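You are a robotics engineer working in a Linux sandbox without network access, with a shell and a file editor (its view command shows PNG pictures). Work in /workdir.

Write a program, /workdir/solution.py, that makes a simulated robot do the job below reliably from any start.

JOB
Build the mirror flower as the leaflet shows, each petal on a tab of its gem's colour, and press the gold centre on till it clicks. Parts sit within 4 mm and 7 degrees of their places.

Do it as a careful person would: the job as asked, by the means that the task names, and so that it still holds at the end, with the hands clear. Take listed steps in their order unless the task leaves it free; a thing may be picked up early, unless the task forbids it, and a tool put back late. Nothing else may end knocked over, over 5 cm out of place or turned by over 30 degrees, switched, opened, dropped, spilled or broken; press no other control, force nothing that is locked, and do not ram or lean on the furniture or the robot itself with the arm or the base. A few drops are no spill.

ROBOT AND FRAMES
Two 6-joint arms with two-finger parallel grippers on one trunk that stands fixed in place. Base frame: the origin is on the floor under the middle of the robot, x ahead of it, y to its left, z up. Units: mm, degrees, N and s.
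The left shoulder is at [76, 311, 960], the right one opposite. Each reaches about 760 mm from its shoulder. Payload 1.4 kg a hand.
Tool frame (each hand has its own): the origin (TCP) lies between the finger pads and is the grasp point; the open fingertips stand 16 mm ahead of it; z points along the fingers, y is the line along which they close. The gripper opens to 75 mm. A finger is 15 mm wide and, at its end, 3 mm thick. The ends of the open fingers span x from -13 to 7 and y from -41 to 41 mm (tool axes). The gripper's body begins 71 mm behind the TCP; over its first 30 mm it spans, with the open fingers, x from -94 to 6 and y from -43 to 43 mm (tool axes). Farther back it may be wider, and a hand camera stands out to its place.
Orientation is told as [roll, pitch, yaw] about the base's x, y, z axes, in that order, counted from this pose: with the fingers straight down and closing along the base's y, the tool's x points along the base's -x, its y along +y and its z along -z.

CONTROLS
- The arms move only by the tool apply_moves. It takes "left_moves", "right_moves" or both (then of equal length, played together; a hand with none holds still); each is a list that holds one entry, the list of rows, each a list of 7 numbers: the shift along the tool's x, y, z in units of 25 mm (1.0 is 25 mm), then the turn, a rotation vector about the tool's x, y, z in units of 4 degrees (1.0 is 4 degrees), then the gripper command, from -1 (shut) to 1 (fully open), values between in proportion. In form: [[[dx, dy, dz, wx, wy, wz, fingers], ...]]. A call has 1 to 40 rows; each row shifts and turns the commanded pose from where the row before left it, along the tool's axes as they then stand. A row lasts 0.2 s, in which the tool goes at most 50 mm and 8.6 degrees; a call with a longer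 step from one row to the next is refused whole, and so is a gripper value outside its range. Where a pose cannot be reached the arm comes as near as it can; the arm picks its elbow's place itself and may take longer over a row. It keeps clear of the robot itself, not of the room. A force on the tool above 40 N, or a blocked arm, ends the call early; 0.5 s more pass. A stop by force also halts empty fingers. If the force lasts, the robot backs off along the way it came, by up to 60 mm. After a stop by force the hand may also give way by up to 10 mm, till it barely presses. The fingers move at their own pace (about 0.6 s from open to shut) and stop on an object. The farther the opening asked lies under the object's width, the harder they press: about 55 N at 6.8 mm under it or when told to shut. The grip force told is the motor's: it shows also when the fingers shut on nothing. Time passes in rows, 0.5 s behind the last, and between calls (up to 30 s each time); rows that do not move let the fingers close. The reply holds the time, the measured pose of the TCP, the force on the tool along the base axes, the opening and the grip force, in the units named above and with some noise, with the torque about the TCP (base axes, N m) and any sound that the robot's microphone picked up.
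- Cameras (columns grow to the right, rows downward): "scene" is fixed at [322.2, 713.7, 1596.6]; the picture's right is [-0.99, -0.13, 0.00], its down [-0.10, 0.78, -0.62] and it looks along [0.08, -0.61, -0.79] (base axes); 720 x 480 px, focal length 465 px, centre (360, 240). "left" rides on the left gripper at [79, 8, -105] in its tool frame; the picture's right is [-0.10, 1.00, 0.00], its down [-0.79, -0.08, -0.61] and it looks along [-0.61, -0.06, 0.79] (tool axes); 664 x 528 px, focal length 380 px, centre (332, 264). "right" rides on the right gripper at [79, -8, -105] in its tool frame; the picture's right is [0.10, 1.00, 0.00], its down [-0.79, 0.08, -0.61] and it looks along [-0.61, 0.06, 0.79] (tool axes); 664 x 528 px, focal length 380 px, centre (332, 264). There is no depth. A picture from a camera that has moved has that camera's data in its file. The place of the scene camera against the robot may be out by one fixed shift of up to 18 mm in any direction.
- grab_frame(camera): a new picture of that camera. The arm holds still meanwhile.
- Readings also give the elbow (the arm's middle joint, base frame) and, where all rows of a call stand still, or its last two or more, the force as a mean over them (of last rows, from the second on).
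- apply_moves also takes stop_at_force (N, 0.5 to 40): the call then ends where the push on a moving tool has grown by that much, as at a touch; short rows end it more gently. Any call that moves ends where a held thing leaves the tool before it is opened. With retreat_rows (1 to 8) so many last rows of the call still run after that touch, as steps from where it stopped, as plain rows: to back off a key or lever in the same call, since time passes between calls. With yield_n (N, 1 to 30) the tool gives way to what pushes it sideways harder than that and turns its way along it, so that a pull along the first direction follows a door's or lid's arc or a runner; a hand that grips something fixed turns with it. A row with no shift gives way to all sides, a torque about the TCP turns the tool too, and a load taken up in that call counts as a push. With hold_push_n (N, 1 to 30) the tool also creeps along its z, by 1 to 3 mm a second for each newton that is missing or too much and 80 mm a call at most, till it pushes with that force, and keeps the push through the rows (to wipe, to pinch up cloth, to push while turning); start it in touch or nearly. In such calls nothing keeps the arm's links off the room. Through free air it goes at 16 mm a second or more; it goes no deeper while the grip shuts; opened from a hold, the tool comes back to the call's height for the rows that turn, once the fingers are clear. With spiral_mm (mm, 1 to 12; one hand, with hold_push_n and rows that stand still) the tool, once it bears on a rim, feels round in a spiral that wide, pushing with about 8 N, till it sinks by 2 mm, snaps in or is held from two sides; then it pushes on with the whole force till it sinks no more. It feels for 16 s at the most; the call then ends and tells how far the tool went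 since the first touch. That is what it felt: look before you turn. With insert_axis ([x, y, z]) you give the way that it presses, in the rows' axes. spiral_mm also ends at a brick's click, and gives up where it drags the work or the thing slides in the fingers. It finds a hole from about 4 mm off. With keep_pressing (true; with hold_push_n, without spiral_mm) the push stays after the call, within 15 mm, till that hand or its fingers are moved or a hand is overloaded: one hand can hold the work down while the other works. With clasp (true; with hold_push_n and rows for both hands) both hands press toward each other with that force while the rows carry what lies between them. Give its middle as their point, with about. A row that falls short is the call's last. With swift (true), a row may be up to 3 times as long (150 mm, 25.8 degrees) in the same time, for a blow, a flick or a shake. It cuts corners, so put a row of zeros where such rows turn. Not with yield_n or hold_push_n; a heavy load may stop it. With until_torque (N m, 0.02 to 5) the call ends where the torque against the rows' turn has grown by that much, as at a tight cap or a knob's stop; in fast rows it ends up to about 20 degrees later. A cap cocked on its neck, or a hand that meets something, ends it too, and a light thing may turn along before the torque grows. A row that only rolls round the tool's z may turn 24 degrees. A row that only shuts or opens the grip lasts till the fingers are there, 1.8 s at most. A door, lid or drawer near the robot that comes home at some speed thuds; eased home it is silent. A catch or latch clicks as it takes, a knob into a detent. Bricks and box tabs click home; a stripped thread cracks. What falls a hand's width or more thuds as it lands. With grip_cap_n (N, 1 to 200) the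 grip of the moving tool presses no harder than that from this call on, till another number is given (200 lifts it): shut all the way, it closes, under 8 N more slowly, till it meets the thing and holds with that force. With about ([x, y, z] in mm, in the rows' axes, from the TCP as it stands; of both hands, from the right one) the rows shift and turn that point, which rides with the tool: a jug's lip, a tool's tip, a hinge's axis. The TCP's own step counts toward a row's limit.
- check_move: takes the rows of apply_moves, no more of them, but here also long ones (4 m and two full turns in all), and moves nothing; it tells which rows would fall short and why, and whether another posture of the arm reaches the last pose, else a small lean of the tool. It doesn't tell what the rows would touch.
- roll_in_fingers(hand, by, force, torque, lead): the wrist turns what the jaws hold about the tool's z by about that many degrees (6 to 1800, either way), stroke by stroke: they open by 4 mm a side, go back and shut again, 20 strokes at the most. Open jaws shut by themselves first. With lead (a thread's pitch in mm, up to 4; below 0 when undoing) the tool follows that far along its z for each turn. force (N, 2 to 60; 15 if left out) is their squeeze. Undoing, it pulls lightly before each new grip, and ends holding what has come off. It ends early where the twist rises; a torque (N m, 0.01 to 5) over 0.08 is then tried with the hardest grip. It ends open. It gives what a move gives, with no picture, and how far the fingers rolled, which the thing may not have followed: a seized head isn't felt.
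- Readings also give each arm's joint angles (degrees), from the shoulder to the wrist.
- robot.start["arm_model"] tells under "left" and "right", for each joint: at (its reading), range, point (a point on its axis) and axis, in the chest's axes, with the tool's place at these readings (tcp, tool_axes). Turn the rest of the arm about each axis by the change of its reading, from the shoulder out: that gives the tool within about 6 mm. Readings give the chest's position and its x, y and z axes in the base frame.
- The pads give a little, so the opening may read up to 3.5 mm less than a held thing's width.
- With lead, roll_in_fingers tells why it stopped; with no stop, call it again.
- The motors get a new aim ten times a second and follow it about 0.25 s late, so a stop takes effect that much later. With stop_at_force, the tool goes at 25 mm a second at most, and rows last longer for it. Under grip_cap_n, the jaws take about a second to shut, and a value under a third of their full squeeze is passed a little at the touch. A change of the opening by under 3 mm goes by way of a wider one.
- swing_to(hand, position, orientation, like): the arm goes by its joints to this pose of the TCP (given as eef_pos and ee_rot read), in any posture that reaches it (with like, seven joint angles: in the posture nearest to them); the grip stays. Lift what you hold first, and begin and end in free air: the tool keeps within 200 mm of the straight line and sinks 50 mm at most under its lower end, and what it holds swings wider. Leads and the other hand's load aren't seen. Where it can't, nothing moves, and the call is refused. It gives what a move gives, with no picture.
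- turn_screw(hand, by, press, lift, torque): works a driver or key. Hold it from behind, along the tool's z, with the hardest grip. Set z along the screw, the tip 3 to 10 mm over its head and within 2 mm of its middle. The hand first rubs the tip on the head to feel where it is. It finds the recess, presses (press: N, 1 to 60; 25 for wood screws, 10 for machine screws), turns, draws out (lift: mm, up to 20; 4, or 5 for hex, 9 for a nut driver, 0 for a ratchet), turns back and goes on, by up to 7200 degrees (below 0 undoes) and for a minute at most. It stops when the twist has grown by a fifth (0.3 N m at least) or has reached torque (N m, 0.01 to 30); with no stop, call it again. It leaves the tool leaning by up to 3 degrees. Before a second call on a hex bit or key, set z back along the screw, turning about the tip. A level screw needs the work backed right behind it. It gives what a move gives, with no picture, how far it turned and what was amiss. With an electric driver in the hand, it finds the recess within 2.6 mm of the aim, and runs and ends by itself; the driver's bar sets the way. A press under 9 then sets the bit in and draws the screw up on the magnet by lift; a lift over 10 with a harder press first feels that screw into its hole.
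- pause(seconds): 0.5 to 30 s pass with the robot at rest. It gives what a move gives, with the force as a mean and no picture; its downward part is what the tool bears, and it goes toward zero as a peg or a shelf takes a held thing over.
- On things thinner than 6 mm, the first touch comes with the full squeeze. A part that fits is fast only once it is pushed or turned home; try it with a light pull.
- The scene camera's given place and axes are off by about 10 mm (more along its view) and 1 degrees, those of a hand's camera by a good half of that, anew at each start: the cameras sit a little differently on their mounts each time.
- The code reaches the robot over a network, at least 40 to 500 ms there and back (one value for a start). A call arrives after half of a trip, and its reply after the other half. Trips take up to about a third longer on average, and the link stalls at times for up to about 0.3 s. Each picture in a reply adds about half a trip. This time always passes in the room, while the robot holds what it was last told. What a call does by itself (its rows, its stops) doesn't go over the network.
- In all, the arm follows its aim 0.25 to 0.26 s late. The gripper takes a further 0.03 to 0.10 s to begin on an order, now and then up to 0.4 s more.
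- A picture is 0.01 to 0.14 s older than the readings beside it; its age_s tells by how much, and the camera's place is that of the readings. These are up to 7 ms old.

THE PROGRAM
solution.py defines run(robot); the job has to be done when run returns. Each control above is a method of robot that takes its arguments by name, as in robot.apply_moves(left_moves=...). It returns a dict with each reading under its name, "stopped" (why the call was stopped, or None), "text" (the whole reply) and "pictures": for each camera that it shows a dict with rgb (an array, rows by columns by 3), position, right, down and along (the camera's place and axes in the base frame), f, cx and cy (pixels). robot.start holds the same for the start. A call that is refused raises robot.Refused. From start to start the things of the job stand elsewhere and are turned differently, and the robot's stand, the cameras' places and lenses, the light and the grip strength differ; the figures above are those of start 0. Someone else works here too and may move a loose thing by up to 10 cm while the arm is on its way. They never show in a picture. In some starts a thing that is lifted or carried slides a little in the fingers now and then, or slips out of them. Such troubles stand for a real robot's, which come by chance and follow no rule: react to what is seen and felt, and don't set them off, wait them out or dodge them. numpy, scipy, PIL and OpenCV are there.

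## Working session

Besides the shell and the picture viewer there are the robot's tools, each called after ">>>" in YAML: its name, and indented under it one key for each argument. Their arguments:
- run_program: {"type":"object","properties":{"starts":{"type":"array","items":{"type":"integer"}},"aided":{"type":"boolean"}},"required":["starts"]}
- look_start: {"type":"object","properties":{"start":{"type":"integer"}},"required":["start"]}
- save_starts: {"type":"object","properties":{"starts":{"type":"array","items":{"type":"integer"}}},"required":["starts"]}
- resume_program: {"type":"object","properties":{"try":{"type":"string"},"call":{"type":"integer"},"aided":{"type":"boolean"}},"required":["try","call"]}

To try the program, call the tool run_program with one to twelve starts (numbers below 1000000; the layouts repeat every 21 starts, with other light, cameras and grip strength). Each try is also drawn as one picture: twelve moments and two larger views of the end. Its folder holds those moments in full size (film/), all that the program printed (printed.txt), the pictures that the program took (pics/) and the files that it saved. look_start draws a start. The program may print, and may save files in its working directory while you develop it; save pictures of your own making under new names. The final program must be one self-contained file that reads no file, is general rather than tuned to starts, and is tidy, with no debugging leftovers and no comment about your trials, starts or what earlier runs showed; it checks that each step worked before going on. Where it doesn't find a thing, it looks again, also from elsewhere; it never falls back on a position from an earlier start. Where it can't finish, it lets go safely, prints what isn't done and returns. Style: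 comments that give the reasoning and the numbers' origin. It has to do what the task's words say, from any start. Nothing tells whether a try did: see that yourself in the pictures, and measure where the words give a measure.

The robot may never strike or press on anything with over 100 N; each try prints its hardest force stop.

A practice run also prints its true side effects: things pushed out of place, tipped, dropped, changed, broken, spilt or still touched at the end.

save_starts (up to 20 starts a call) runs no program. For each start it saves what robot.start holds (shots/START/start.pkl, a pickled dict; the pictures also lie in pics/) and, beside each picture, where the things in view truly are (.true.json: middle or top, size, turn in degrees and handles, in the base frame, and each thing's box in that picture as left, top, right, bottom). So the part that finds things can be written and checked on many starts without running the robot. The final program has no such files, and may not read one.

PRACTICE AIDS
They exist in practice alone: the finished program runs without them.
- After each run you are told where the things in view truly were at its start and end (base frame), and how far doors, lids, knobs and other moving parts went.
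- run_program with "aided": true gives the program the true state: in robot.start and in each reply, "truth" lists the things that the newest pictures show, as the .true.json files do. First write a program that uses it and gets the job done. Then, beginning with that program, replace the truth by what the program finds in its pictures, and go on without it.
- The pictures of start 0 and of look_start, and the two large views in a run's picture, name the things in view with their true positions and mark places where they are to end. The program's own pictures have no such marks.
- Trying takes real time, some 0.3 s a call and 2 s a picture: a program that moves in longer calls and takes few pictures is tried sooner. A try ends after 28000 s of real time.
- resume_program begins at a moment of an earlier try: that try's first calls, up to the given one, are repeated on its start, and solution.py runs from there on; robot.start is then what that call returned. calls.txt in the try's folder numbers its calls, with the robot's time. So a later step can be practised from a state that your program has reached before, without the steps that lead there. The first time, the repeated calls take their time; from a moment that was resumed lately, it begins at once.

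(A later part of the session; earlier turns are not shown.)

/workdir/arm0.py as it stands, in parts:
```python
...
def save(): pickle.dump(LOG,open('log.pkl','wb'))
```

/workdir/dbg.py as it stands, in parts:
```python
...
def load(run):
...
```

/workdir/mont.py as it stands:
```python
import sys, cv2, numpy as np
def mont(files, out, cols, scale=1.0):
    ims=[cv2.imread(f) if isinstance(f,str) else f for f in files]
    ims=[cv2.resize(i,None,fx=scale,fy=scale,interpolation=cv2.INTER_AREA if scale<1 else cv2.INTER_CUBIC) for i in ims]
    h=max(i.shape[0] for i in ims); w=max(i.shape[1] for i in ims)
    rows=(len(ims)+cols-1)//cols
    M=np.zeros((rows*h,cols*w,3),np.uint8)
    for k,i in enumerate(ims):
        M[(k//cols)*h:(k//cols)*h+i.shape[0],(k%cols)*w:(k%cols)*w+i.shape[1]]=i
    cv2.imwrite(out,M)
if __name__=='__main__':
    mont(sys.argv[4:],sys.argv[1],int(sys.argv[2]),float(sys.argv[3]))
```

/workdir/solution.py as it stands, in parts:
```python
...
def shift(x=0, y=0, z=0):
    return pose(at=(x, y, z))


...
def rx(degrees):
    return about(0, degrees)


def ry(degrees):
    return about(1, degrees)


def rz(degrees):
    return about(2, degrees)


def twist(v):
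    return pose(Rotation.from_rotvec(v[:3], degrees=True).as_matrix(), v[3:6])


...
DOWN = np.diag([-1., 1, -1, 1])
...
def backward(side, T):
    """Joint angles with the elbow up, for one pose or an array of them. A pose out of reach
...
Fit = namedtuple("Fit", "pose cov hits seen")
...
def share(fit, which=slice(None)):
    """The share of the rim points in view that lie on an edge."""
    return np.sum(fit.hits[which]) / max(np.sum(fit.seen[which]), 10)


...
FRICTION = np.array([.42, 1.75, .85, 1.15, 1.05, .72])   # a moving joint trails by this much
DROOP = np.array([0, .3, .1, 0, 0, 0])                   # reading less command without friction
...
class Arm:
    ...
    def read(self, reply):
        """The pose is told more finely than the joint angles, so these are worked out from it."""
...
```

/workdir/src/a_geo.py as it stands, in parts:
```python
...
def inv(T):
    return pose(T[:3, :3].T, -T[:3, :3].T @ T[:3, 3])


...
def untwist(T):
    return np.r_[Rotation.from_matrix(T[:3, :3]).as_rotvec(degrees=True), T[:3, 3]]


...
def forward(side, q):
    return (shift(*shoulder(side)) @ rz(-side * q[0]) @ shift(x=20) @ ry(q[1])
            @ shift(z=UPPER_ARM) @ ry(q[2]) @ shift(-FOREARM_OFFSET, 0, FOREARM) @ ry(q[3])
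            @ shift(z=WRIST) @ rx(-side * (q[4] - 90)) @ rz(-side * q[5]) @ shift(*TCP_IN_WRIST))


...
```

```bash
cd /workdir; cat > t15.py <<'E'
exec(open('solution.py').read());exec(open('dbg.py').read())
run=sys.argv[1];log,N=load(run)
for i in range(int(sys.argv[2]),int(sys.argv[3])+1):
    n,kw,o=log[i]
    if n=='grab_frame': print(i,'frame');continue
    nm=kw.get('hand') or [k for k in kw if k.endswith('_moves')][0][:-6]
    rows=np.array(kw[nm+'_moves'][0]) if nm+'_moves' in kw else np.zeros((1,7))
    print(i,n,nm,len(rows),'sum',(rows[:,:6].sum(0)*[25,25,25,4,4,4]).round(1),{k:v for k,v in kw.items() if 'moves' not in k and k not in('like','insert_axis','position','orientation')},'pos',o[nm+'_eef_pos'],'rot',o[nm+'_ee_rot'],'F',o[nm+'_ft_force'],'w',o[nm+'_width'],'q',np.delete(o[nm+'_joint angles'],2))
    for l in o['text'].splitlines():
        if 'reach' in l or 'heard' in l or 'stopped' in l: print('      ',l)
E
python3 t15.py 015_start26 294 303; python3 t15.py 015_start31 72 80; python3 t15.py 015_start35 286 292;  python3 t15.py 015_start26 216 222
```

```text
294 apply_moves right 4 sum [ 0.3 -0.4  0.1 -0.  -0.1 -0.9] {} pos [511.9, 51.6, 813.7] rot [3.0, -33.1, 41.7] F [4.5, 3.7, -1.3] w 51.8 q [36.5 55.4 64.6 27.2 84.2 -4.3]
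295 frame
296 apply_moves right 21 sum [38.7  3.1 31.2 -0.1  4.7  0.2] {} pos [510.9, 52.6, 800.5] rot [2.8, -33.1, 41.8] F [2.6, 2.5, 4.9] w 51.8 q [36.7 56.5 65.7 25.  84.5 -4.2]
       heard: snap
297 apply_moves right 3 sum [0. 0. 0. 0. 0. 0.] {} pos [511.1, 52.8, 801.6] rot [2.7, -33.2, 41.8] F [0.9, 0.5, 0.3] w 69.0 q [36.8 56.4 65.7 25.1 84.5 -4.2]
       right hand out of reach, approached as far as the arm can: row 1 (row 1: the arm can't take that pose from this posture; short by 0.0 mm and 3.0 degrees)
298 apply_moves right 3 sum [0. 0. 0. 0. 0. 0.] {} pos [511.1, 52.8, 801.6] rot [2.7, -33.2, 41.8] F [-0.4, 0.1, 1.0] w 69.0 q [36.8 56.4 65.7 25.1 84.5 -4.2]
299 apply_moves right 7 sum [-20.4   1.5 -31.2   0.    0.   -0. ] {} pos [504.7, 48.5, 797.7] rot [2.7, -33.2, 41.9] F [6.3, 4.8, -3.2] w 69.0 q [36.8 54.7 69.8 22.5 84.6 -4.3]
300 swing_to right 1 sum [0. 0. 0. 0. 0. 0.] {'hand': 'right'} pos [502.9, 46.8, 795.5] rot [2.7, -32.5, 41.8] F [2.0, 0.9, 0.6] w 69.0 q [36.8 54.8 69.9 23.1 84.6 -4.3]
301 apply_moves right 2 sum [0. 0. 0. 0. 0. 0.] {} pos [502.9, 46.8, 795.5] rot [2.7, -32.5, 41.8] F [0.8, 1.4, -0.6] w 69.0 q [36.8 54.8 69.9 23.1 84.6 -4.3]
302 apply_moves right 16 sum [  20.3    8.  -112.1    4.2   23.     5.9] {} pos [448.3, 6.4, 901.5] rot [1.7, -11.9, 36.2] F [-12.6, -11.6, -4.5] w 69.0 q [37.7 56.  39.1 73.  88.6  1.4]
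303 apply_moves right 3 sum [0. 0. 0. 0. 0. 0.] {} pos [448.5, 6.8, 901.5] rot [1.7, -11.7, 36.2] F [-1.8, -2.1, 0.3] w 0.0 q [37.7 56.5 38.2 73.6 88.6  1.4]
72 apply_moves left 4 sum [13.4  4.5 11.6 -0.8  1.5  1.4] {} pos [536.5, -25.4, 807.1] rot [-1.2, -33.0, -3.6] F [-1.3, 2.0, 0.9] w 19.1 q [ 37.   59.8  57.2  34.  106.4  28.8]
73 frame
74 apply_moves left 21 sum [26.1 10.6 24.3 -1.2  2.9  0.4] {} pos [536.1, -23.3, 790.0] rot [-1.2, -32.8, -3.4] F [-5.7, 3.7, 3.9] w 19.1 q [ 36.8  60.8  59.   31.3 106.3  28.8]
75 apply_moves left 3 sum [0. 0. 0. 0. 0. 0.] {} pos [536.1, -23.7, 791.5] rot [-1.2, -32.9, -3.4] F [-0.6, -0.3, -0.6] w 35.1 q [ 36.8  60.7  59.   31.3 106.3  28.8]
       left hand out of reach, approached as far as the arm can: row 1 (row 1: the arm can't take that pose from this posture; short by 0.0 mm and 3.0 degrees)
76 apply_moves left 7 sum [-26.1  -0.8 -40.4  -0.    0.   -0. ] {} pos [526.7, -15.6, 791.5] rot [-0.7, -32.3, -3.6] F [4.9, -4.2, -4.1] w 35.1 q [ 36.8  58.   64.   29.8 106.4  28.8]
77 swing_to left 1 sum [0. 0. 0. 0. 0. 0.] {'hand': 'left'} pos [525.2, -14.8, 790.2] rot [-0.4, -31.9, -3.8] F [0.6, -0.3, -0.4] w 35.1 q [ 36.8  58.1  64.   30.1 106.4  28.8]
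78 apply_moves left 2 sum [0. 0. 0. 0. 0. 0.] {} pos [525.1, -14.8, 790.1] rot [-0.4, -31.9, -3.8] F [1.8, -1.5, 0.7] w 35.1 q [ 36.8  58.1  64.   30.1 106.4  28.8]
79 apply_moves left 22 sum [  2.3 280.4   1.3  -9.3   1.2 -13.3] {} pos [514.2, 257.7, 792.8] rot [-0.1, -31.1, 12.9] F [1.1, -0.4, 3.5] w 35.1 q [  7.4  35.5 105.5   9.5 100.2  17.6]
80 apply_moves left 9 sum [ 7.7  4.3 14.3 -1.9 -0.6  0.2] {} pos [513.0, 259.6, 775.6] rot [0.6, -31.4, 12.6] F [-1.3, -0.7, 4.4] w 35.1 q [  7.4  37.6 106.8   6.  100.9  17.3]
286 apply_moves right 17 sum [ -89.6 -221.   125.5   -5.   -25.3   -7.1] {} pos [747.7, -335.6, 825.6] rot [5.1, -55.6, -1.7] F [1.5, 1.3, 3.7] w 40.1 q [-4.7 70.7 44.3  9.5 82.5 -1.7]
287 frame
288 apply_moves right 9 sum [ 8.  -6.4 13.2  1.  -1.7 -0.6] {} pos [749.4, -338.4, 801.1] rot [4.8, -55.9, -1.5] F [-11.7, 1.5, 3.5] w 40.1 q [-4.9 73.6 44.6  6.2 82.5 -1.9]
289 apply_moves right 4 sum [-14.2   2.   -5.5  -0.6  -1.3  -0.2] {} pos [749.8, -337.8, 799.7] rot [4.7, -56.0, -1.2] F [-2.9, 0.4, 0.2] w 40.1 q [-4.9 73.8 44.5  6.  82.3 -2. ]
290 apply_moves right 9 sum [28.9  1.4 15.1  1.6  1.3 -0.2] {} pos [752.2, -337.5, 786.2] rot [3.8, -56.4, -0.8] F [-11.8, 0.6, 4.2] w 40.1 q [-4.6 75.8 43.7  4.2 83.  -2.1]
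291 apply_moves right 3 sum [0. 0. 0. 0. 0. 0.] {} pos [754.5, -337.7, 788.5] rot [3.5, -57.1, -0.7] F [-13.6, 0.6, 3.0] w 0.2 q [-4.6 75.8 43.7  3.6 83.2 -2.1]
292 apply_moves right 3 sum [0. 0. 0. 0. 0. 0.] {} pos [754.7, -338.1, 788.4] rot [3.3, -57.1, -0.7] F [-8.1, 0.8, 2.0] w 40.3 q [-4.6 75.9 43.6  3.6 83.4 -2.1]
216 apply_moves right 19 sum [  73.3 -148.4   21.2  -25.7    8.   -42.7] {} pos [605.6, -141.9, 810.7] rot [0.3, -31.4, 58.5] F [4.8, 2.3, 2.2] w 39.6 q [ 12.5  62.9  49.2  45.1  67.8 -41.5]
217 frame
218 apply_moves right 7 sum [19.4 -2.4 20.1 -0.9  0.1 -0.3] {} pos [606.4, -146.9, 793.0] rot [0.3, -31.8, 59.1] F [-1.8, 0.5, 3.3] w 39.6 q [ 11.9  63.9  51.4  42.1  67.  -42.6]
219 apply_moves right 4 sum [-1.9 -1.6  0.2  0.4 -0.4  0.2] {} pos [609.7, -146.3, 789.5] rot [-0.4, -32.3, 59.7] F [-8.9, -0.8, 1.7] w 39.6 q [ 11.8  64.4  51.4  40.9  66.9 -42.9]
220 apply_moves right 7 sum [ 1.7 -4.2  9.4  0.7 -0.7 -0.4] {} pos [614.7, -145.4, 783.0] rot [-1.3, -33.0, 60.1] F [-4.0, -1.2, 3.0] w 39.6 q [ 11.8  65.3  51.4  38.9  66.9 -42.9]
221 apply_moves right 3 sum [0. 0. 0. 0. 0. 0.] {} pos [615.0, -145.2, 781.9] rot [-1.2, -33.1, 60.1] F [-16.7, -1.7, 2.9] w 19.0 q [ 11.8  65.5  51.3  38.9  66.8 -42.9]
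222 apply_moves right 9 sum [-53.9  -5.1 -73.4   1.9  -1.9  -1.3] {} pos [613.0, -146.3, 827.0] rot [-0.8, -32.8, 59.9] F [-0.9, 1.2, -5.0] w 19.0 q [ 11.7  62.7  46.2  47.2  66.8 -42.9]
```

```bash
cd /workdir; cat > t16.py <<'E'
"""command against reading, per call"""
exec(open('solution.py').read());exec(open('dbg.py').read())
def trace(run):
    log,N=load(run);C={};Q={}
    for i,(n,kw,o) in enumerate(log):
        if n=='swing_to':
            nm=kw['hand'];r,p,y=kw['orientation'];C[nm]=shift(*kw['position'])@rz(y)@ry(p)@rx(r)@DOWN
        elif n=='apply_moves':
            nm=[k for k in kw if k.endswith('_moves')][0][:-6]
            for row in kw[nm+'_moves'][0]: C[nm]=C[nm]@twist(np.r_[np.array(row[3:6])*4,np.array(row[:3])*25])
        else: continue
        side=1 if nm=='left' else -1
        q=np.delete(o[nm+'_joint angles'],2)
        yield i,nm,backward(side,C[nm]),q,Q.get(nm,q),o,kw
        Q[nm]=q
if __name__=='__main__':
    for i,nm,c,q,q0,o,kw in trace(sys.argv[1]):
        if int(sys.argv[2])<=i<=int(sys.argv[3]): print(i,nm[0],len(kw.get(nm+'_moves',[[]])[0]),'q',q,'moved',(q-q0).round(1),'lead',(c-q).round(1),'F',o[nm+'_ft_force'],'z',o[nm+'_eef_pos'][2],'push' if 'hold_push_n' in kw else '')
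E
python3 t16.py 015_start26 215 223; python3 t16.py 015_start26 244 250; python3 t16.py 015_start35 190 200;python3 t16.py 015_start35 286 306; python3 t16.py 015_start35 368 376;python3 t16.py 015_start31 72 78;python3 t16.py 015_start31 283 290
```

```text
216 r 19 q [ 12.5  62.9  49.2  45.1  67.8 -41.5] moved [-20.8   5.1  -5.6  12.2 -33.7 -62.8] lead [-0.4  1.3 -0.7 -0.4 -1.2 -0.8] F [4.8, 2.3, 2.2] z 810.7 
218 r 7 q [ 11.9  63.9  51.4  42.1  67.  -42.6] moved [-0.6  1.   2.2 -3.  -0.8 -1.1] lead [-0.5  2.4 -1.  -0.5 -1.3 -1.1] F [-1.8, 0.5, 3.3] z 793.0 
219 r 4 q [ 11.8  64.4  51.4  40.9  66.9 -42.9] moved [-0.1  0.5  0.  -1.2 -0.1 -0.3] lead [-0.4  1.9 -1.   0.1 -1.2 -0.3] F [-8.9, -0.8, 1.7] z 789.5 
220 r 7 q [ 11.8  65.3  51.4  38.9  66.9 -42.9] moved [ 0.   0.9  0.  -2.   0.   0. ] lead [-0.4  2.4 -1.2 -0.1 -1.2 -0.3] F [-4.0, -1.2, 3.0] z 783.0 
221 r 3 q [ 11.8  65.5  51.3  38.9  66.8 -42.9] moved [ 0.   0.2 -0.1  0.  -0.1  0. ] lead [-0.4  2.2 -1.1 -0.1 -1.1 -0.3] F [-16.7, -1.7, 2.9] z 781.9 
222 r 9 q [ 11.7  62.7  46.2  47.2  66.8 -42.9] moved [-0.1 -2.8 -5.1  8.3  0.   0. ] lead [-0.3 -2.3 -2.   1.8 -1.  -0.3] F [-0.9, 1.2, -5.0] z 827.0 
223 r 28 q [ 38.2  24.  123.3  13.2 113.8  50.1] moved [ 26.5 -38.7  77.1 -34.   47.   93. ] lead [-0.   0.9  0.8 -1.5  1.   0.3] F [0.3, -0.3, 4.0] z 792.0 
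244 l 24 q [-38.7   5.8 107.7  63.6  90.7 -17.8] moved [-59.9 -48.2  48.5  23.4   7.9  -2. ] lead [-0.8 -1.3  0.9  1.4  0.9  0.7] F [5.9, 3.6, 0.8] z 937.9 
245 r 27 q [ 2.6 69.1 39.9 32.9 93.7  4.9] moved [ 42.2  64.  -68.8 -31.    5.   22.6] lead [ 0.4  2.2 -0.5 -0.9  1.   0.7] F [-3.0, -2.0, 3.0] z 814.7 
247 r 8 q [ 1.6 72.  39.9 30.7 92.7  5.3] moved [-1.   2.9  0.  -2.2 -1.   0.4] lead [-0.4  2.1 -2.3 -0.3 -1.1  0.8] F [-17.5, 0.4, 2.0] z 788.7 
248 r 8 q [ 1.6 72.9 40.6 28.4 92.7  5.7] moved [ 0.   0.9  0.7 -2.3  0.   0.4] lead [-0.3  2.5 -1.1 -0.7 -1.1  0.4] F [-2.5, 0.7, 2.9] z 778.5 
249 r 3 q [ 1.6 72.9 40.6 28.3 92.7  5.7] moved [ 0.   0.   0.  -0.1  0.   0. ] lead [-0.3  2.5 -1.1 -0.6 -1.1  0.4] F [-3.7, -0.6, 3.4] z 778.3 
250 r 9 q [ 1.6 70.2 35.3 36.8 92.7  5.7] moved [ 0.  -2.7 -5.3  8.5  0.   0. ] lead [-0.3 -1.7 -2.8  2.2 -1.   0.4] F [-1.6, 0.7, -5.2] z 824.5 
190 r 28 q [  9.4  39.9 100.4   1.  112.9  27.6] moved [-19.2   1.5  36.9 -71.5  27.4  69.6] lead [-0.5  1.4  0.9 -1.3  0.7  0.6] F [1.3, 0.7, 4.3] z 804.3 
192 r 20 q [-14.8  63.5  54.   15.5  88.4   2.3] moved [-24.2  23.6 -46.4  14.5 -24.5 -25.3] lead [-0.3  2.2 -0.3 -0.8 -1.  -0.7] F [3.0, 1.3, 3.6] z 822.5 
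194 r 9 q [-15.5  66.3  54.3  11.8  88.    1.6] moved [-0.7  2.8  0.3 -3.7 -0.4 -0.7] lead [-0.4  2.5 -2.2 -0.3 -1.  -0.7] F [-11.6, 3.8, 3.7] z 798.7 
195 r 4 q [-15.4  66.6  53.6  11.2  88.    1.5] moved [ 0.1  0.3 -0.7 -0.6  0.  -0.1] lead [-0.5  0.9 -1.5 -0.2 -1.  -0.3] F [-11.7, 3.2, 0.3] z 801.9 
196 r 4 q [-15.5  66.6  53.6  11.4  87.9   1.5] moved [-0.1  0.   0.   0.2 -0.1  0. ] lead [-0.4  1.1 -1.5  1.3 -0.9 -0.3] F [-9.0, 3.2, 0.9] z 801.5 
197 r 4 q [-15.5  67.   53.5  11.7  87.9   1.7] moved [ 0.   0.4 -0.1  0.3  0.   0.2] lead [-0.4  0.7 -1.4  1.  -0.9  0.2] F [1.0, 0.5, 0.7] z 796.6 
198 r 9 q [-15.3  68.5  53.6   9.8  88.1   1.8] moved [ 0.2  1.5  0.1 -1.9  0.2  0.1] lead [ 0.1  2.1 -0.7 -0.7  0.6  0.6] F [-6.9, 0.8, 3.6] z 784.8 
199 r 3 q [-15.3  68.5  53.5   9.6  88.1   1.8] moved [ 0.   0.  -0.1 -0.2  0.   0. ] lead [ 0.1  2.1 -0.6 -0.5  0.6  0.6] F [-2.2, 1.5, 4.8] z 785.2 
200 r 9 q [-15.2  63.9  51.9  16.6  88.2   1.8] moved [ 0.1 -4.6 -1.6  7.   0.1  0. ] lead [-0.  -1.8 -2.7  1.8  0.5  0.6] F [-1.8, 0.5, -5.3] z 829.1 
286 r 17 q [-4.7 70.7 44.3  9.5 82.5 -1.7] moved [-24.5  12.7  -7.7 -35.  -16.2 -26. ] lead [-0.3  2.2 -0.3 -0.3 -1.  -0.7] F [1.5, 1.3, 3.7] z 825.6 
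288 r 9 q [-4.9 73.6 44.6  6.2 82.5 -1.9] moved [-0.2  2.9  0.3 -3.3  0.  -0.2] lead [-0.3  2.2 -1.9 -0.3 -0.2 -0.9] F [-11.7, 1.5, 3.5] z 801.1 
289 r 4 q [-4.9 73.8 44.5  6.  82.3 -2. ] moved [ 0.   0.2 -0.1 -0.2 -0.2 -0.1] lead [-0.3  0.7 -1.8 -0.1 -0.6 -0.8] F [-2.9, 0.4, 0.2] z 799.7 
290 r 9 q [-4.6 75.8 43.7  4.2 83.  -2.1] moved [ 0.3  2.  -0.8 -1.8  0.7 -0.1] lead [ 0.1  1.9 -0.9 -0.4  0.9 -0.7] F [-11.8, 0.6, 4.2] z 786.2 
291 r 3 q [-4.6 75.8 43.7  3.6 83.2 -2.1] moved [ 0.   0.   0.  -0.6  0.2  0. ] lead [ 0.1  1.9 -0.9  0.2  0.7 -0.7] F [-13.6, 0.6, 3.0] z 788.5 
292 r 3 q [-4.6 75.9 43.6  3.6 83.4 -2.1] moved [ 0.   0.1 -0.1  0.   0.2  0. ] lead [ 0.1  1.8 -0.8  0.2  0.5 -0.7] F [-8.1, 0.8, 2.0] z 788.4 
293 r 7 q [-4.7 74.9 43.3  8.8 83.4 -2.2] moved [-0.1 -1.  -0.3  5.2  0.  -0.1] lead [ 0.3 -2.4 -2.6  2.3  0.5 -0.6] F [-2.6, 0.9, -5.0] z 785.9 
294 r 0 q [-4.7 75.1 43.   9.1 83.3 -2.1] moved [ 0.   0.2 -0.3  0.3 -0.1  0.1] lead [ 0.1 -0.   0.1 -0.2  0.2 -0. ] F [1.2, -0.3, 0.9] z 785.9 
295 r 2 q [-4.7 75.1 43.   9.1 83.3 -2.1] moved [0. 0. 0. 0. 0. 0.] lead [ 0.1 -0.   0.1 -0.2  0.2 -0. ] F [1.5, 0.0, 0.2] z 785.8 
296 r 19 q [-3.6 51.6 47.5 69.1 89.6  3.7] moved [  1.1 -23.5   4.5  60.    6.3   5.8] lead [ 0.4 -1.9 -1.6  1.5  0.9  0.6] F [3.8, -1.1, -2.7] z 900.0 
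297 r 3 q [-3.5 51.6 47.4 69.6 89.6  3.6] moved [ 0.1  0.  -0.1  0.5  0.  -0.1] lead [ 0.3 -1.9 -1.5  1.   0.9  0.7] F [-0.5, 0.1, -5.5] z 900.7 
299 r 11 q [-16.3  22.5  69.1  73.7  81.6 -25.5] moved [-12.8 -29.1  21.7   4.1  -8.  -29.1] lead [-0.8 -2.3  1.7  0.6 -1.1 -1.2] F [10.9, -2.2, 4.8] z 1013.5 
301 r 21 q [-5.6 71.  42.4 14.7 79.9 -2.5] moved [ 10.7  48.5 -26.7 -59.   -1.7  23. ] lead [ 0.4  2.6 -1.8  0.2  0.7  0.8] F [0.6, -0.6, 3.2] z 821.4 
303 r 9 q [-4.5 73.  45.4  8.  84.8 -1.2] moved [ 1.1  2.   3.  -6.7  4.9  1.3] lead [ 0.6  2.3 -1.  -0.6  0.9  0.7] F [-3.6, -1.1, 2.8] z 794.9 
304 r 4 q [-4.4 73.  45.6  7.1 84.  -1. ] moved [ 0.1  0.   0.2 -0.9 -0.8  0.2] lead [ 0.5  2.3 -1.2 -0.7 -0.5  0.2] F [-12.4, 0.3, 2.3] z 797.1 
305 r 8 q [-4.4 75.3 44.1  5.8 84.9 -1.2] moved [ 0.   2.3 -1.5 -1.3  0.9 -0.2] lead [ 0.5  1.9 -1.1 -0.6  0.8 -0.8] F [-17.5, 1.6, 3.3] z 785.5 
306 r 3 q [-4.3 75.4 43.9  5.8 85.1 -1.2] moved [ 0.1  0.1 -0.2  0.   0.2  0. ] lead [ 0.4  1.8 -0.9 -0.6  0.6 -0.8] F [-10.2, 0.5, 2.7] z 785.7 
368 r 4 q [25.1 60.  58.3 23.8 93.6 12.1] moved [0.1 0.7 0.  0.  0.4 0.4] lead [ 0.2  0.1 -0.4 -0.5  0.5  0.2] F [-6.8, -4.2, 0.4] z 813.1 
370 r 21 q [24.9 60.8 59.4 21.9 93.4 12.1] moved [-0.2  0.8  1.1 -1.9 -0.2  0. ] lead [ 0.1  1.9  0.6  0.2  0.1 -0.1] F [-4.0, -1.0, 4.5] z 800.9 
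371 r 3 q [24.9 61.2 59.4 21.9 93.4 12.1] moved [0.  0.4 0.  0.  0.  0. ] lead [ 0.1  1.5  0.6  0.2  0.1 -0.1] F [-3.4, -2.2, 2.1] z 797.6 
372 r 7 q [24.9 60.8 56.4 28.7 93.4 12. ] moved [ 0.  -0.4 -3.   6.8  0.  -0.1] lead [ 0.1 -1.2 -0.9  1.   0.1  0. ] F [-6.1, -2.7, -2.6] z 807.5 
373 r 0 q [24.9 60.9 56.1 29.  93.4 12. ] moved [ 0.   0.1 -0.3  0.3  0.   0. ] lead [ 0.  -0.1  0.3 -0.3 -0.   0. ] F [0.7, -0.8, 0.4] z 807.5 
374 r 2 q [24.9 60.9 56.1 28.9 93.4 12. ] moved [ 0.   0.   0.  -0.1  0.   0. ] lead [ 0.  -0.1  0.3 -0.2 -0.   0. ] F [0.2, -0.3, 0.0] z 807.5 
376 r 15 q [24.1 41.2 58.8 73.  88.9  3.9] moved [ -0.8 -19.7   2.7  44.1  -4.5  -8.1] lead [ 0.2 -2.   0.8  1.2 -0.7 -1. ] F [13.0, 6.1, 2.3] z 931.3 
72 l 4 q [ 37.   59.8  57.2  34.  106.4  28.8] moved [ 0.   0.4  0.2  0.   0.  -0.2] lead [ 0.4  0.8 -0.5 -0.4  0.5 -0.4] F [-1.3, 2.0, 0.9] z 807.1 
74 l 21 q [ 36.8  60.8  59.   31.3 106.3  28.8] moved [-0.2  1.   1.8 -2.7 -0.1  0. ] lead [-0.   2.4  0.   0.6  0.  -0. ] F [-5.7, 3.7, 3.9] z 790.0 
75 l 3 q [ 36.8  60.7  59.   31.3 106.3  28.8] moved [ 0.  -0.1  0.   0.   0.   0. ] lead [-0.   2.5  0.   0.6  0.  -0. ] F [-0.6, -0.3, -0.6] z 791.5 
76 l 7 q [ 36.8  58.   64.   29.8 106.4  28.8] moved [ 0.  -2.7  5.  -1.5  0.1  0. ] lead [ -0.    2.2 -10.4  10.5  -0.1  -0. ] F [4.9, -4.2, -4.1] z 791.5 
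77 l 0 q [ 36.8  58.1  64.   30.1 106.4  28.8] moved [0.  0.1 0.  0.3 0.  0. ] lead [-0.  -0.1  0.  -0.4 -0.   0. ] F [0.6, -0.3, -0.4] z 790.2 
78 l 2 q [ 36.8  58.1  64.   30.1 106.4  28.8] moved [0. 0. 0. 0. 0. 0.] lead [-0.  -0.1  0.  -0.4 -0.   0. ] F [1.8, -1.5, 0.7] z 790.1 
283 r 4 q [ 24.5  53.4  66.3  46.7 102.   34.8] moved [ 0.   0.1  0.   0.3  0.  -0.2] lead [-0.3  1.4  1.   0.7  1.  -0.3] F [0.3, 0.8, 2.4] z 804.6 
285 r 21 q [ 24.5  54.7  67.1  45.1 102.1  34.8] moved [ 0.   1.3  0.8 -1.6  0.1  0. ] lead [ 0.1  1.8  1.1 -0.3 -0.1  0.1] F [0.6, 0.8, 5.5] z 791.0 
286 r 3 q [ 24.5  54.9  67.1  45.1 102.2  34.8] moved [0.  0.2 0.  0.  0.1 0. ] lead [ 0.1  1.6  1.1 -0.3 -0.2  0.1] F [0.4, 0.6, 4.5] z 789.0 
287 r 7 q [ 24.5  55.   64.7  50.9 102.1  34.8] moved [ 0.   0.1 -2.4  5.8 -0.1  0. ] lead [ 0.1 -1.6 -1.3  1.7 -0.1  0.1] F [-2.9, -1.3, -3.3] z 798.1 
288 r 0 q [ 24.5  55.   64.7  51.  102.1  34.8] moved [0.  0.  0.  0.1 0.  0. ] lead [-0.  -0.  -0.1 -0.1  0.   0. ] F [-2.6, -1.3, -0.2] z 798.0 
289 r 2 q [ 24.5  55.   64.6  51.  102.1  34.8] moved [ 0.   0.  -0.1  0.   0.   0. ] lead [-0.  -0.   0.  -0.1  0.   0. ] F [-2.7, -0.7, -1.3] z 798.0 
```

```bash
cd /workdir; cat > t17.py <<'E'
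src=open('t16.py').read().split("if __name__")[0];exec(src)
for run in sys.argv[1:]:
    out=[]
    for i,nm,c,q,q0,o,kw in trace(run):
        if nm+'_moves' not in kw: continue
        rows=np.array(kw[nm+'_moves'][0]);side=1 if nm=='left' else -1
        still=abs(rows[:,:6]).max()<1e-6
        d=untwist(inv(forward(side,q0 if still else q))@forward(side,c))
        ang=np.linalg.norm(d[:3]);fl='out of reach' in o['text']
        if fl or (still and ang>2.7): out.append(f"{i}{'s' if still else 'm'}:{ang:.1f}/{np.linalg.norm(d[3:]):.0f}mm/w{o[nm+'_width']:.0f}{' FLAG' if fl else ''}{' push' if 'hold_push_n' in kw else ''}")
    print(run,*out,sep='  ')
E
python3 t17.py 015_start22 015_start26 015_start27 015_start31 015_start34 015_start35 015_start40 013_start20 013_start23 013_start7 012_start3
```

```text
015_start22  114s:2.8/24mm/w35  137s:2.8/25mm/w35
015_start26  297s:3.0/25mm/w69 FLAG  298s:3.0/26mm/w69
015_start27  108s:2.7/24mm/w35  123s:2.8/25mm/w35  260s:2.8/26mm/w52 push  261s:2.7/23mm/w69
015_start31  75s:3.0/26mm/w35 FLAG  106s:2.8/26mm/w35
015_start34  143s:2.7/25mm/w35  163s:2.8/21mm/w35  265s:2.8/23mm/w69
015_start35  107s:3.0/27mm/w35  163s:2.9/32mm/w35  239s:2.8/31mm/w35  371s:2.7/26mm/w68
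015_start40  110s:2.8/25mm/w35  210s:2.8/24mm/w35  263s:2.8/23mm/w69
013_start20  275s:2.8/22mm/w69
013_start23  93s:3.2/19mm/w40  175s:2.8/22mm/w35  275s:2.9/22mm/w69
013_start7
012_start3  34s:4.9/31mm/w75
```

```bash
cd /workdir; cat > t18.py <<'E'
exec(open('solution.py').read());exec(open('dbg.py').read())
D=[]
for run in sys.argv[1:]:
    log,N=load(run);C={};Q={}
    for i,(n,kw,o) in enumerate(log):
        if n=='swing_to':
            nm=kw['hand'];r,p,y=kw['orientation'];C[nm]=shift(*kw['position'])@rz(y)@ry(p)@rx(r)@DOWN;continue
        if n!='apply_moves': continue
        nm=[k for k in kw if k.endswith('_moves')][0][:-6];side=1 if nm=='left' else -1
        P=[backward(side,C[nm])]
        for row in kw[nm+'_moves'][0]:
            C[nm]=C[nm]@twist(np.r_[np.array(row[3:6])*4,np.array(row[:3])*25]);P.append(backward(side,C[nm]))
        P=np.array(P);q=np.delete(o[nm+'_joint angles'],2)
        if len(P)>7 and len(P)!=22 and 'hold_push_n' not in kw and abs(P[-1]-P[-3]).max()<1e-3 and o[nm+'_eef_pos'][2]>795:
            D.append(np.r_[int(run[-2:].lstrip('t')),side,q,P[-1]-q,P[-1]-P[max(len(P)-7,0)],P[-1]-P[max(len(P)-5,0)],q-Q.get(nm,q)])
        Q[nm]=q
D=np.array(D);np.save('leads.npy',D)
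q,lead,last3,last1,moved=D[:,2:8],D[:,8:14],D[:,14:20],D[:,20:26],D[:,26:32]
for j in (1,2,3):
  print('joint',j)
  for lo,hi in ((28,40),(40,47),(47,54),(54,62),(62,72),(72,85),(85,100),(100,160)):
    o=[]
    for sg in (1,-1):
        m=(q[:,2]>=lo)&(q[:,2]<hi)&(sg*last3[:,j]>1.5)&(sg*last1[:,j]>0)&(sg*moved[:,j]>1)
        o.append(f"{'+-'[sg<0]} n={m.sum():3d} "+(f"{np.median(lead[m,j]):5.2f} sd {lead[m,j].std():.2f}" if m.any() else ' '*13))
    print('  elbow',lo,hi,*o,sep='   ')
E
python3 t18.py 015_start22 015_start26 015_start27 015_start31 015_start34 015_start35 015_start40 013_start20 013_start23 013_start7 012_start3 015_start28
```

```text
joint 1
  elbow   28   40   + n= 10  1.40 sd 0.47   - n=  1 -1.63 sd 0.00
  elbow   40   47   + n= 28  1.57 sd 0.43   - n=  7 -2.55 sd 0.40
  elbow   47   54   + n=  7  1.65 sd 0.21   - n= 18 -2.28 sd 0.33
  elbow   54   62   + n= 25  1.50 sd 0.31   - n= 66 -2.11 sd 0.32
  elbow   62   72   + n= 41  1.45 sd 0.31   - n= 25 -2.20 sd 0.33
  elbow   72   85   + n= 19  1.28 sd 0.20   - n= 43 -2.11 sd 0.36
  elbow   85   100   + n= 13  1.35 sd 0.28   - n= 51 -1.74 sd 0.41
  elbow   100   160   + n= 22  1.16 sd 0.25   - n= 87 -1.45 sd 0.37
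joint 2
  elbow   28   40   + n=  0                 - n= 17 -1.36 sd 0.98
  elbow   40   47   + n= 12  0.45 sd 0.67   - n= 38 -1.11 sd 0.83
  elbow   47   54   + n= 28  0.78 sd 0.49   - n= 31 -1.36 sd 0.68
  elbow   54   62   + n= 38  0.83 sd 0.41   - n= 75 -1.31 sd 0.59
  elbow   62   72   + n= 29  0.69 sd 0.45   - n= 61 -1.34 sd 0.42
  elbow   72   85   + n= 36  0.85 sd 0.47   - n= 43 -1.26 sd 0.37
  elbow   85   100   + n= 30  0.93 sd 0.42   - n= 31 -1.42 sd 0.36
  elbow   100   160   + n= 67  0.86 sd 0.26   - n= 42 -1.20 sd 0.29
joint 3
  elbow   28   40   + n= 17  1.23 sd 0.63   - n=  6 -1.33 sd 0.56
  elbow   40   47   + n= 28  1.31 sd 0.55   - n= 17 -1.11 sd 0.44
  elbow   47   54   + n= 33  1.23 sd 0.54   - n= 34 -1.23 sd 0.43
  elbow   54   62   + n= 85  1.25 sd 0.44   - n= 68 -1.38 sd 0.38
  elbow   62   72   + n= 50  1.19 sd 0.39   - n= 41 -1.23 sd 0.32
  elbow   72   85   + n= 47  1.20 sd 0.35   - n= 48 -1.17 sd 0.33
  elbow   85   100   + n= 23  1.46 sd 0.32   - n= 32 -1.20 sd 0.33
  elbow   100   160   + n= 62  1.30 sd 0.35   - n= 36 -1.14 sd 0.26
```

```bash
cd /workdir; cat > t19.py <<'E'
exec(open('solution.py').read());exec(open('dbg.py').read())
D=np.load('leads.npy');run,side=D[:,0],D[:,1]
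q,lead,last3,last1,moved=D[:,2:8],D[:,8:14],D[:,14:20],D[:,20:26],D[:,26:32]
sg=np.sign(last3)*(abs(last3)>1.2)
res=lead-(sg*FRICTION-DROOP)
for r in np.unique(run):
  for s in (1,-1):
    m=(run==r)&(side==s)&(q[:,2]<60)&(sg[:,1:4]!=0).all(1)
    if m.sum(): print(int(r),s,' '.join(f"{a[2]:.0f}{'+-'[g[2]<0]}:{x[1]:.1f},{x[2]:.1f},{x[3]:.1f}" for a,g,x in zip(q[m],sg[m],res[m])))
E
python3 t19.py 2>&1 | sed 's/-0\./-./g; s/,0\./,./g; s/:0\./:./g' | cut -c1-420
```

```text
Traceback (most recent call last):
  File "/workdir/t19.py", line 9, in <module>
    if m.sum(): print(int(r),s,' '.join(f"{a[2]:.0f}{'+-'[g[2]<0]}:{x[1]:.1f},{x[2]:.1f},{x[3]:.1f}" for a,g,x in zip(q[m],sg[m],res[m])))
                               ~~~~~~~~^^^^^^^^^^^^^^^^^^^^^^^^^^^^^^^^^^^^^^^^^^^^^^^^^^^^^^^^^^^^^^^^^^^^^^^^^^^^^^^^^^^^^^^^^^^^^^^^^^
  File "/workdir/t19.py", line 9, in <genexpr>
    if m.sum(): print(int(r),s,' '.join(f"{a[2]:.0f}{'+-'[g[2]<0]}:{x[1]:.1f},{x[2]:.1f},{x[3]:.1f}" for a,g,x in zip(q[m],sg[m],res[m])))
                                                     ~~~~^^^^^^^^
TypeError: string indices must be integers, not 'numpy.bool'
```

```bash
cd /workdir; sed -i 's/g\[2\]<0/int(g[2]<0)/' t19.py; python3 t19.py 2>&1 | sed 's/-0\./-./g; s/,0\./,./g; s/:0\./:./g' | cut -c1-400
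```

```text
7 1 43-:.3,-.5,-.1 49+:-.2,.0,.3 48+:.1,-.5,-.4 48+:.2,.2,.3 59-:-.1,.1,-.4 55+:.3,-.1,.0 54-:-.6,.1,-.7 49+:.1,-.2,-.1 48-:-.2,.2,-.4 39+:2.8,-.5,.6
7 -1 41-:-.6,.9,-.8 49+:-.1,.0,-.0 40-:.1,.0,.1 49+:-.2,.3,-.1 59+:.0,.2,-.3 60-:-.4,-.3,-.0 47-:-.1,-.0,-.4 55-:.1,-.7,.4 58+:.0,.8,-.7 56-:-.1,-.2,-.0 56-:-.5,.3,-.4 57-:.0,-.5,-.0 56-:.4,-1.2,.5
20 1 39-:.1,.5,-.6 50+:-.3,-.3,.4 40-:.4,-.1,-.1 42+:.1,-.7,.8 59-:-.5,.3,-.4 52-:-.1,-.4,.1 54+:-.2,.6,-.3 54-:-.3,-.7,.5
20 -1 57+:1.5,.4,-.5 57-:.0,-.3,.1 57+:2.0,.3,-.3 32-:-1.7,-1.8,1.3 59-:.3,-1.0,.4 58+:.0,-.4,.3 58-:.1,-1.3,.6
22 1 47-:.5,-.8,.2 47+:.7,-.1,-.3 46-:.1,-.2,.2 45+:.7,-.2,.6 59-:-.1,-.7,.3 42-:-.3,-1.7,1.0 52+:.3,-1.1,.6 55-:.1,-1.4,1.0 54+:-.0,.0,.0 56-:.2,-1.4,.9 55+:-.0,.1,.1 58-:-.5,-.6,.4
22 -1 36-:-.6,1.2,-1.2 47+:-.6,.6,-.1 46-:-.1,.3,-.6 46+:-.3,.5,-.2 57+:-.1,.6,-.3 54-:-.3,.6,-.7 58+:.2,.4,-.5 56-:.1,-.5,.0 30+:-.9,.2,-.4 27-:-1.2,2.1,-1.3 59+:.2,-.2,.0
23 1 41-:.1,.1,-.4 44+:.4,-1.0,.7 40-:-.1,.5,-.3 50+:-.1,-.4,.3 53+:-.2,.5,-.1 51-:-.7,.3,-.7 59+:.1,.1,-.1 59-:.3,-1.0,.4 55-:-.4,-.1,-.1 56+:-.2,1.1,-.7 54-:-.7,.1,-.3 55+:.0,.5,-.5 54-:-.2,-.4,.1
23 -1 59+:1.8,-.1,-.1 59-:.1,-.0,.0 59+:2.1,-.2,-.1 49-:-.2,-.6,.6
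26 1 41-:.5,-.9,.4 41+:-.0,-.5,-.2 40-:.2,-.4,.2 48+:-.3,.2,-.3 56+:.2,-.3,-.2 56-:.5,-1.4,.8 48-:-.7,1.3,-.9 50+:.1,.5,-.7 52-:-.0,-.7,.5 58+:-.0,.1,-.2 54-:-.4,-.2,.2 59-:-.4,.3,-.1
26 -1 44-:1.2,-2.1,1.2 44+:.2,-.8,.4 43+:.6,-1.6,.7 51-:-.3,.3,-.0 55+:-.3,-.6,.3 52-:.0,-.6,.5 55+:.3,.2,-.7 55-:-.2,-.1,.0 39-:.2,-.4,.4 59+:.4,-.5,-.2
27 1 37-:-.2,.6,-.6 46+:.1,-.2,.2 45-:-.1,.2,-.3 45+:-.0,.5,-.0 46+:-.4,-.2,-.1 53+:-.2,.4,-.6 52-:.2,-1.1,.8 59+:.2,-.7,.6 58-:.3,-1.2,.8 56-:-.2,-.4,.5 54+:-.2,.7,-.4 52-:.1,-.8,.3 59+:.2,-.4,.1 59-:-.1,-1.0,1.2
27 -1 45-:1.1,-1.8,.9 45+:.4,-.9,.4 44+:-.0,.4,-.4 51-:-.2,-.1,.0 49+:-.6,1.5,-.9 57+:.3,-.2,.3 53-:-.4,.1,.1 55-:-.3,-.2,-.0 59-:-.5,.7,-.6 60-:.3,.4,.7
28 1 40-:.6,-1.0,.3 50+:-.2,-.0,.2 40+:1.5,-1.0,.5 50+:-.4,.4,-.0 47-:-.1,.1,-.4 47+:-.3,.3,-.1 46+:-.5,.5,-.5 47+:-.2,-.0,.3
28 -1 42-:-.0,-.1,-.2 50+:.0,-.3,.2 42-:.8,-1.6,.7 49+:-.1,.3,-.3
31 1 45-:.3,-.1,.3 47+:-.1,-.3,.1 37+:.1,-.8,-.0 47+:-.3,-.2,.1 48-:.1,-.9,.5 57+:.0,.3,-.7 58-:-.7,-.1,-.2 53+:.2,-.4,-.4 59+:.1,.5,-.8 58-:-.4,.1,.2
31 -1 45-:.7,-1.5,.6 45+:-.4,.3,.3 45-:.6,-1.4,.5 44+:.1,-.7,.3 33+:3.5,.6,-.2 58+:.2,-.4,.6 56-:-.4,-.2,-.2 60-:-.5,.3,-.7 58+:-.2,.2,.1 55-:-.6,.3,-.5 30-:.4,-.7,.7 60-:-.2,-.5,-.0 59-:.3,-.8,.1
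34 1 41-:.1,-.5,-.1 42+:.0,-.6,.4 38-:-.3,.8,.1 48+:-.2,-.2,.4 58+:-.3,.7,-.3 57-:.0,-.4,.0 57+:.0,.8,-.4 54-:-.2,-.4,.2 55-:-.1,-1.0,.4
34 -1 57+:1.9,-.3,.3 57-:.3,-.7,.4 56+:1.8,.7,-.4 27-:-1.7,2.3,-1.2 58+:.4,-.4,-.0 58-:-.2,-.7,.4 56-:.2,-.4,-1.1 51-:-.2,-.1,-.0 49-:-.5,-.7,.5 55-:-.9,.3,-.1
35 1 43-:-.3,.7,-.3 44+:-.6,.9,-.7 45+:.0,-.4,.1 42+:-1.5,2.2,-1.2 44+:.4,-.7,.1 43-:-.3,-.1,.1 51+:.7,-.4,-.3 53-:-.0,-1.2,.6 59+:.4,-.1,-.2 60-:.2,-1.0,.4 53+:.0,.6,-1.0 54-:-.4,.1,.0 52+:.2,-.1,-.3 53-:.3,-2.7,1.5
35 -1 59-:-.2,.0,-.2 45-:-.0,.2,-.4 46+:-.6,.8,-.2 46+:-.5,.2,-.4 47+:-.6,.4,.2 44-:-1.3,.8,-.2 54-:-.1,-1.2,.9 51+:.4,-.3,.1 54-:-.1,-1.7,1.0 39+:.9,-1.7,1.1 40-:-.5,.3,.0 44+:.2,-1.9,1.2 56+:.4,-.8,.4 56-:-.1,-.8,.6 54+:.8,-1.1,.4 52-:.2,-1.8,.7 57-:-.2,-.9,.7 50+:.3,-.3,-.7 49-:-.7,.3,-.2 54-:-.6,.2,-.5 52-:.1,-.9,.6 44+:.7,-1.0,.8 42-:-.3,-1.2,.4 47-:-.8,.8,-.9 60+:.5,-.9,.1
40 1 41-:.1,-.1,-.1 41+:-.7,.7,-.2 40-:-.1,.3,-.3 49+:-.1,-.2,.1 56+:.0,.2,-.1 52-:-.5,.5,-.4 59-:-.2,-.3,.2 59+:.1,-.2,-.2 58-:-.3,-.2,-.0 60+:.4,-.1,-.2 59-:.3,-.4,-.2 56-:.1,.4,.0 59-:.2,-.6,.2
40 -1 36-:-.5,1.2,-1.2 47+:-.1,.1,-.0 38-:.4,-.4,-.0 47+:-.2,-.0,.1 58+:1.3,-.2,.2 54-:.2,-.6,.0 56+:-.3,.9,-.4 54-:-.3,.4,-.5 35+:.1,.1,.2 31-:-1.6,-1.8,.8 52-:-.3,.2,-.4 58+:.3,-.2,.2 60-:-.1,-.3,-.4
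```

```bash
cd /workdir; cat > t20.py <<'E'
"""slides in the fingers, weak fits"""
exec(open('solution.py').read());exec(open('dbg.py').read())
for run in sys.argv[1:]:
    log,N=load(run);first=True;o=[];sh=[];ds=[];ss=[];sunk=[];po=0
    for tag,i,k in N:
        if tag=='carry': first=True
        if tag=='held':
            f=Fit(*k['fit']);c=k['change'];sh.append(share(f))
            if not first and k['stayed']<share(f)/1.15: o.append(f"{i}:{k['kind']} {c.round(1)} {k['stayed']:.2f}->{share(f):.2f}")
            if first and (abs(c[:3]).max()>8 or abs(c[3:]).max()>5): o.append(f"{i}:first {k['kind']} {c.round(1)} {share(f):.2f}")
            first=False
        if tag=='find_disc': ds.append(share(Fit(*k['fit'])))
        if tag=='seated': ss.append((share(Fit(*k['fit'])),k['knob'],k['tab']))
        if tag=='sunk': sunk.append(k['left'][5]);
        if tag=='poise': po+=1
    print(run,'held min',np.sort(sh)[:3],'disc min',np.sort(ds)[:3],'seated min',np.min(ss,0),'sinks',len(sunk),'failed',sum(np.array(sunk)<-6),'poises',po,'push',sum(t=='push' for t,_,_ in N))
    for l in o: print('    ',l)
E
python3 t20.py 015_start22 015_start26 015_start27 015_start31 015_start34 015_start35 015_start40; grep -il "thud" runs/015*/calls.txt
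```

```text
015_start22 held min [0.6  0.61 0.66] disc min [0.76 0.76 0.76] seated min [0.23 0.24 0.  ] sinks 11 failed 0 poises 22 push 0
015_start26 held min [0.63 0.64 0.65] disc min [0.74 0.75 0.77] seated min [0.48 0.7  0.72] sinks 12 failed 1 poises 28 push 0
015_start27 held min [0.61 0.63 0.64] disc min [0.65 0.8  0.8 ] seated min [0.45 0.58 0.84] sinks 12 failed 1 poises 27 push 1
015_start31 held min [0.6  0.6  0.62] disc min [0.15 0.66 0.73] seated min [0.14 0.08 0.65] sinks 11 failed 0 poises 24 push 0
015_start34 held min [0.54 0.55 0.63] disc min [0.69 0.71 0.71] seated min [0.52 0.53 0.71] sinks 11 failed 0 poises 22 push 0
     195:blue [ 1.1 -1.3  0.3  0.  -0.2  0.2] 0.37->0.69
015_start35 held min [0.5  0.51 0.51] disc min [0.77 0.77 0.8 ] seated min [0.2  0.29 0.63] sinks 12 failed 1 poises 31 push 0
     156:red [ 0.3  0.7 -0.3  0.7 -0.1 -0.1] 0.30->0.50
015_start40 held min [0.54 0.58 0.65] disc min [0.7  0.73 0.74] seated min [0.1  0.   0.61] sinks 11 failed 0 poises 24 push 0
```

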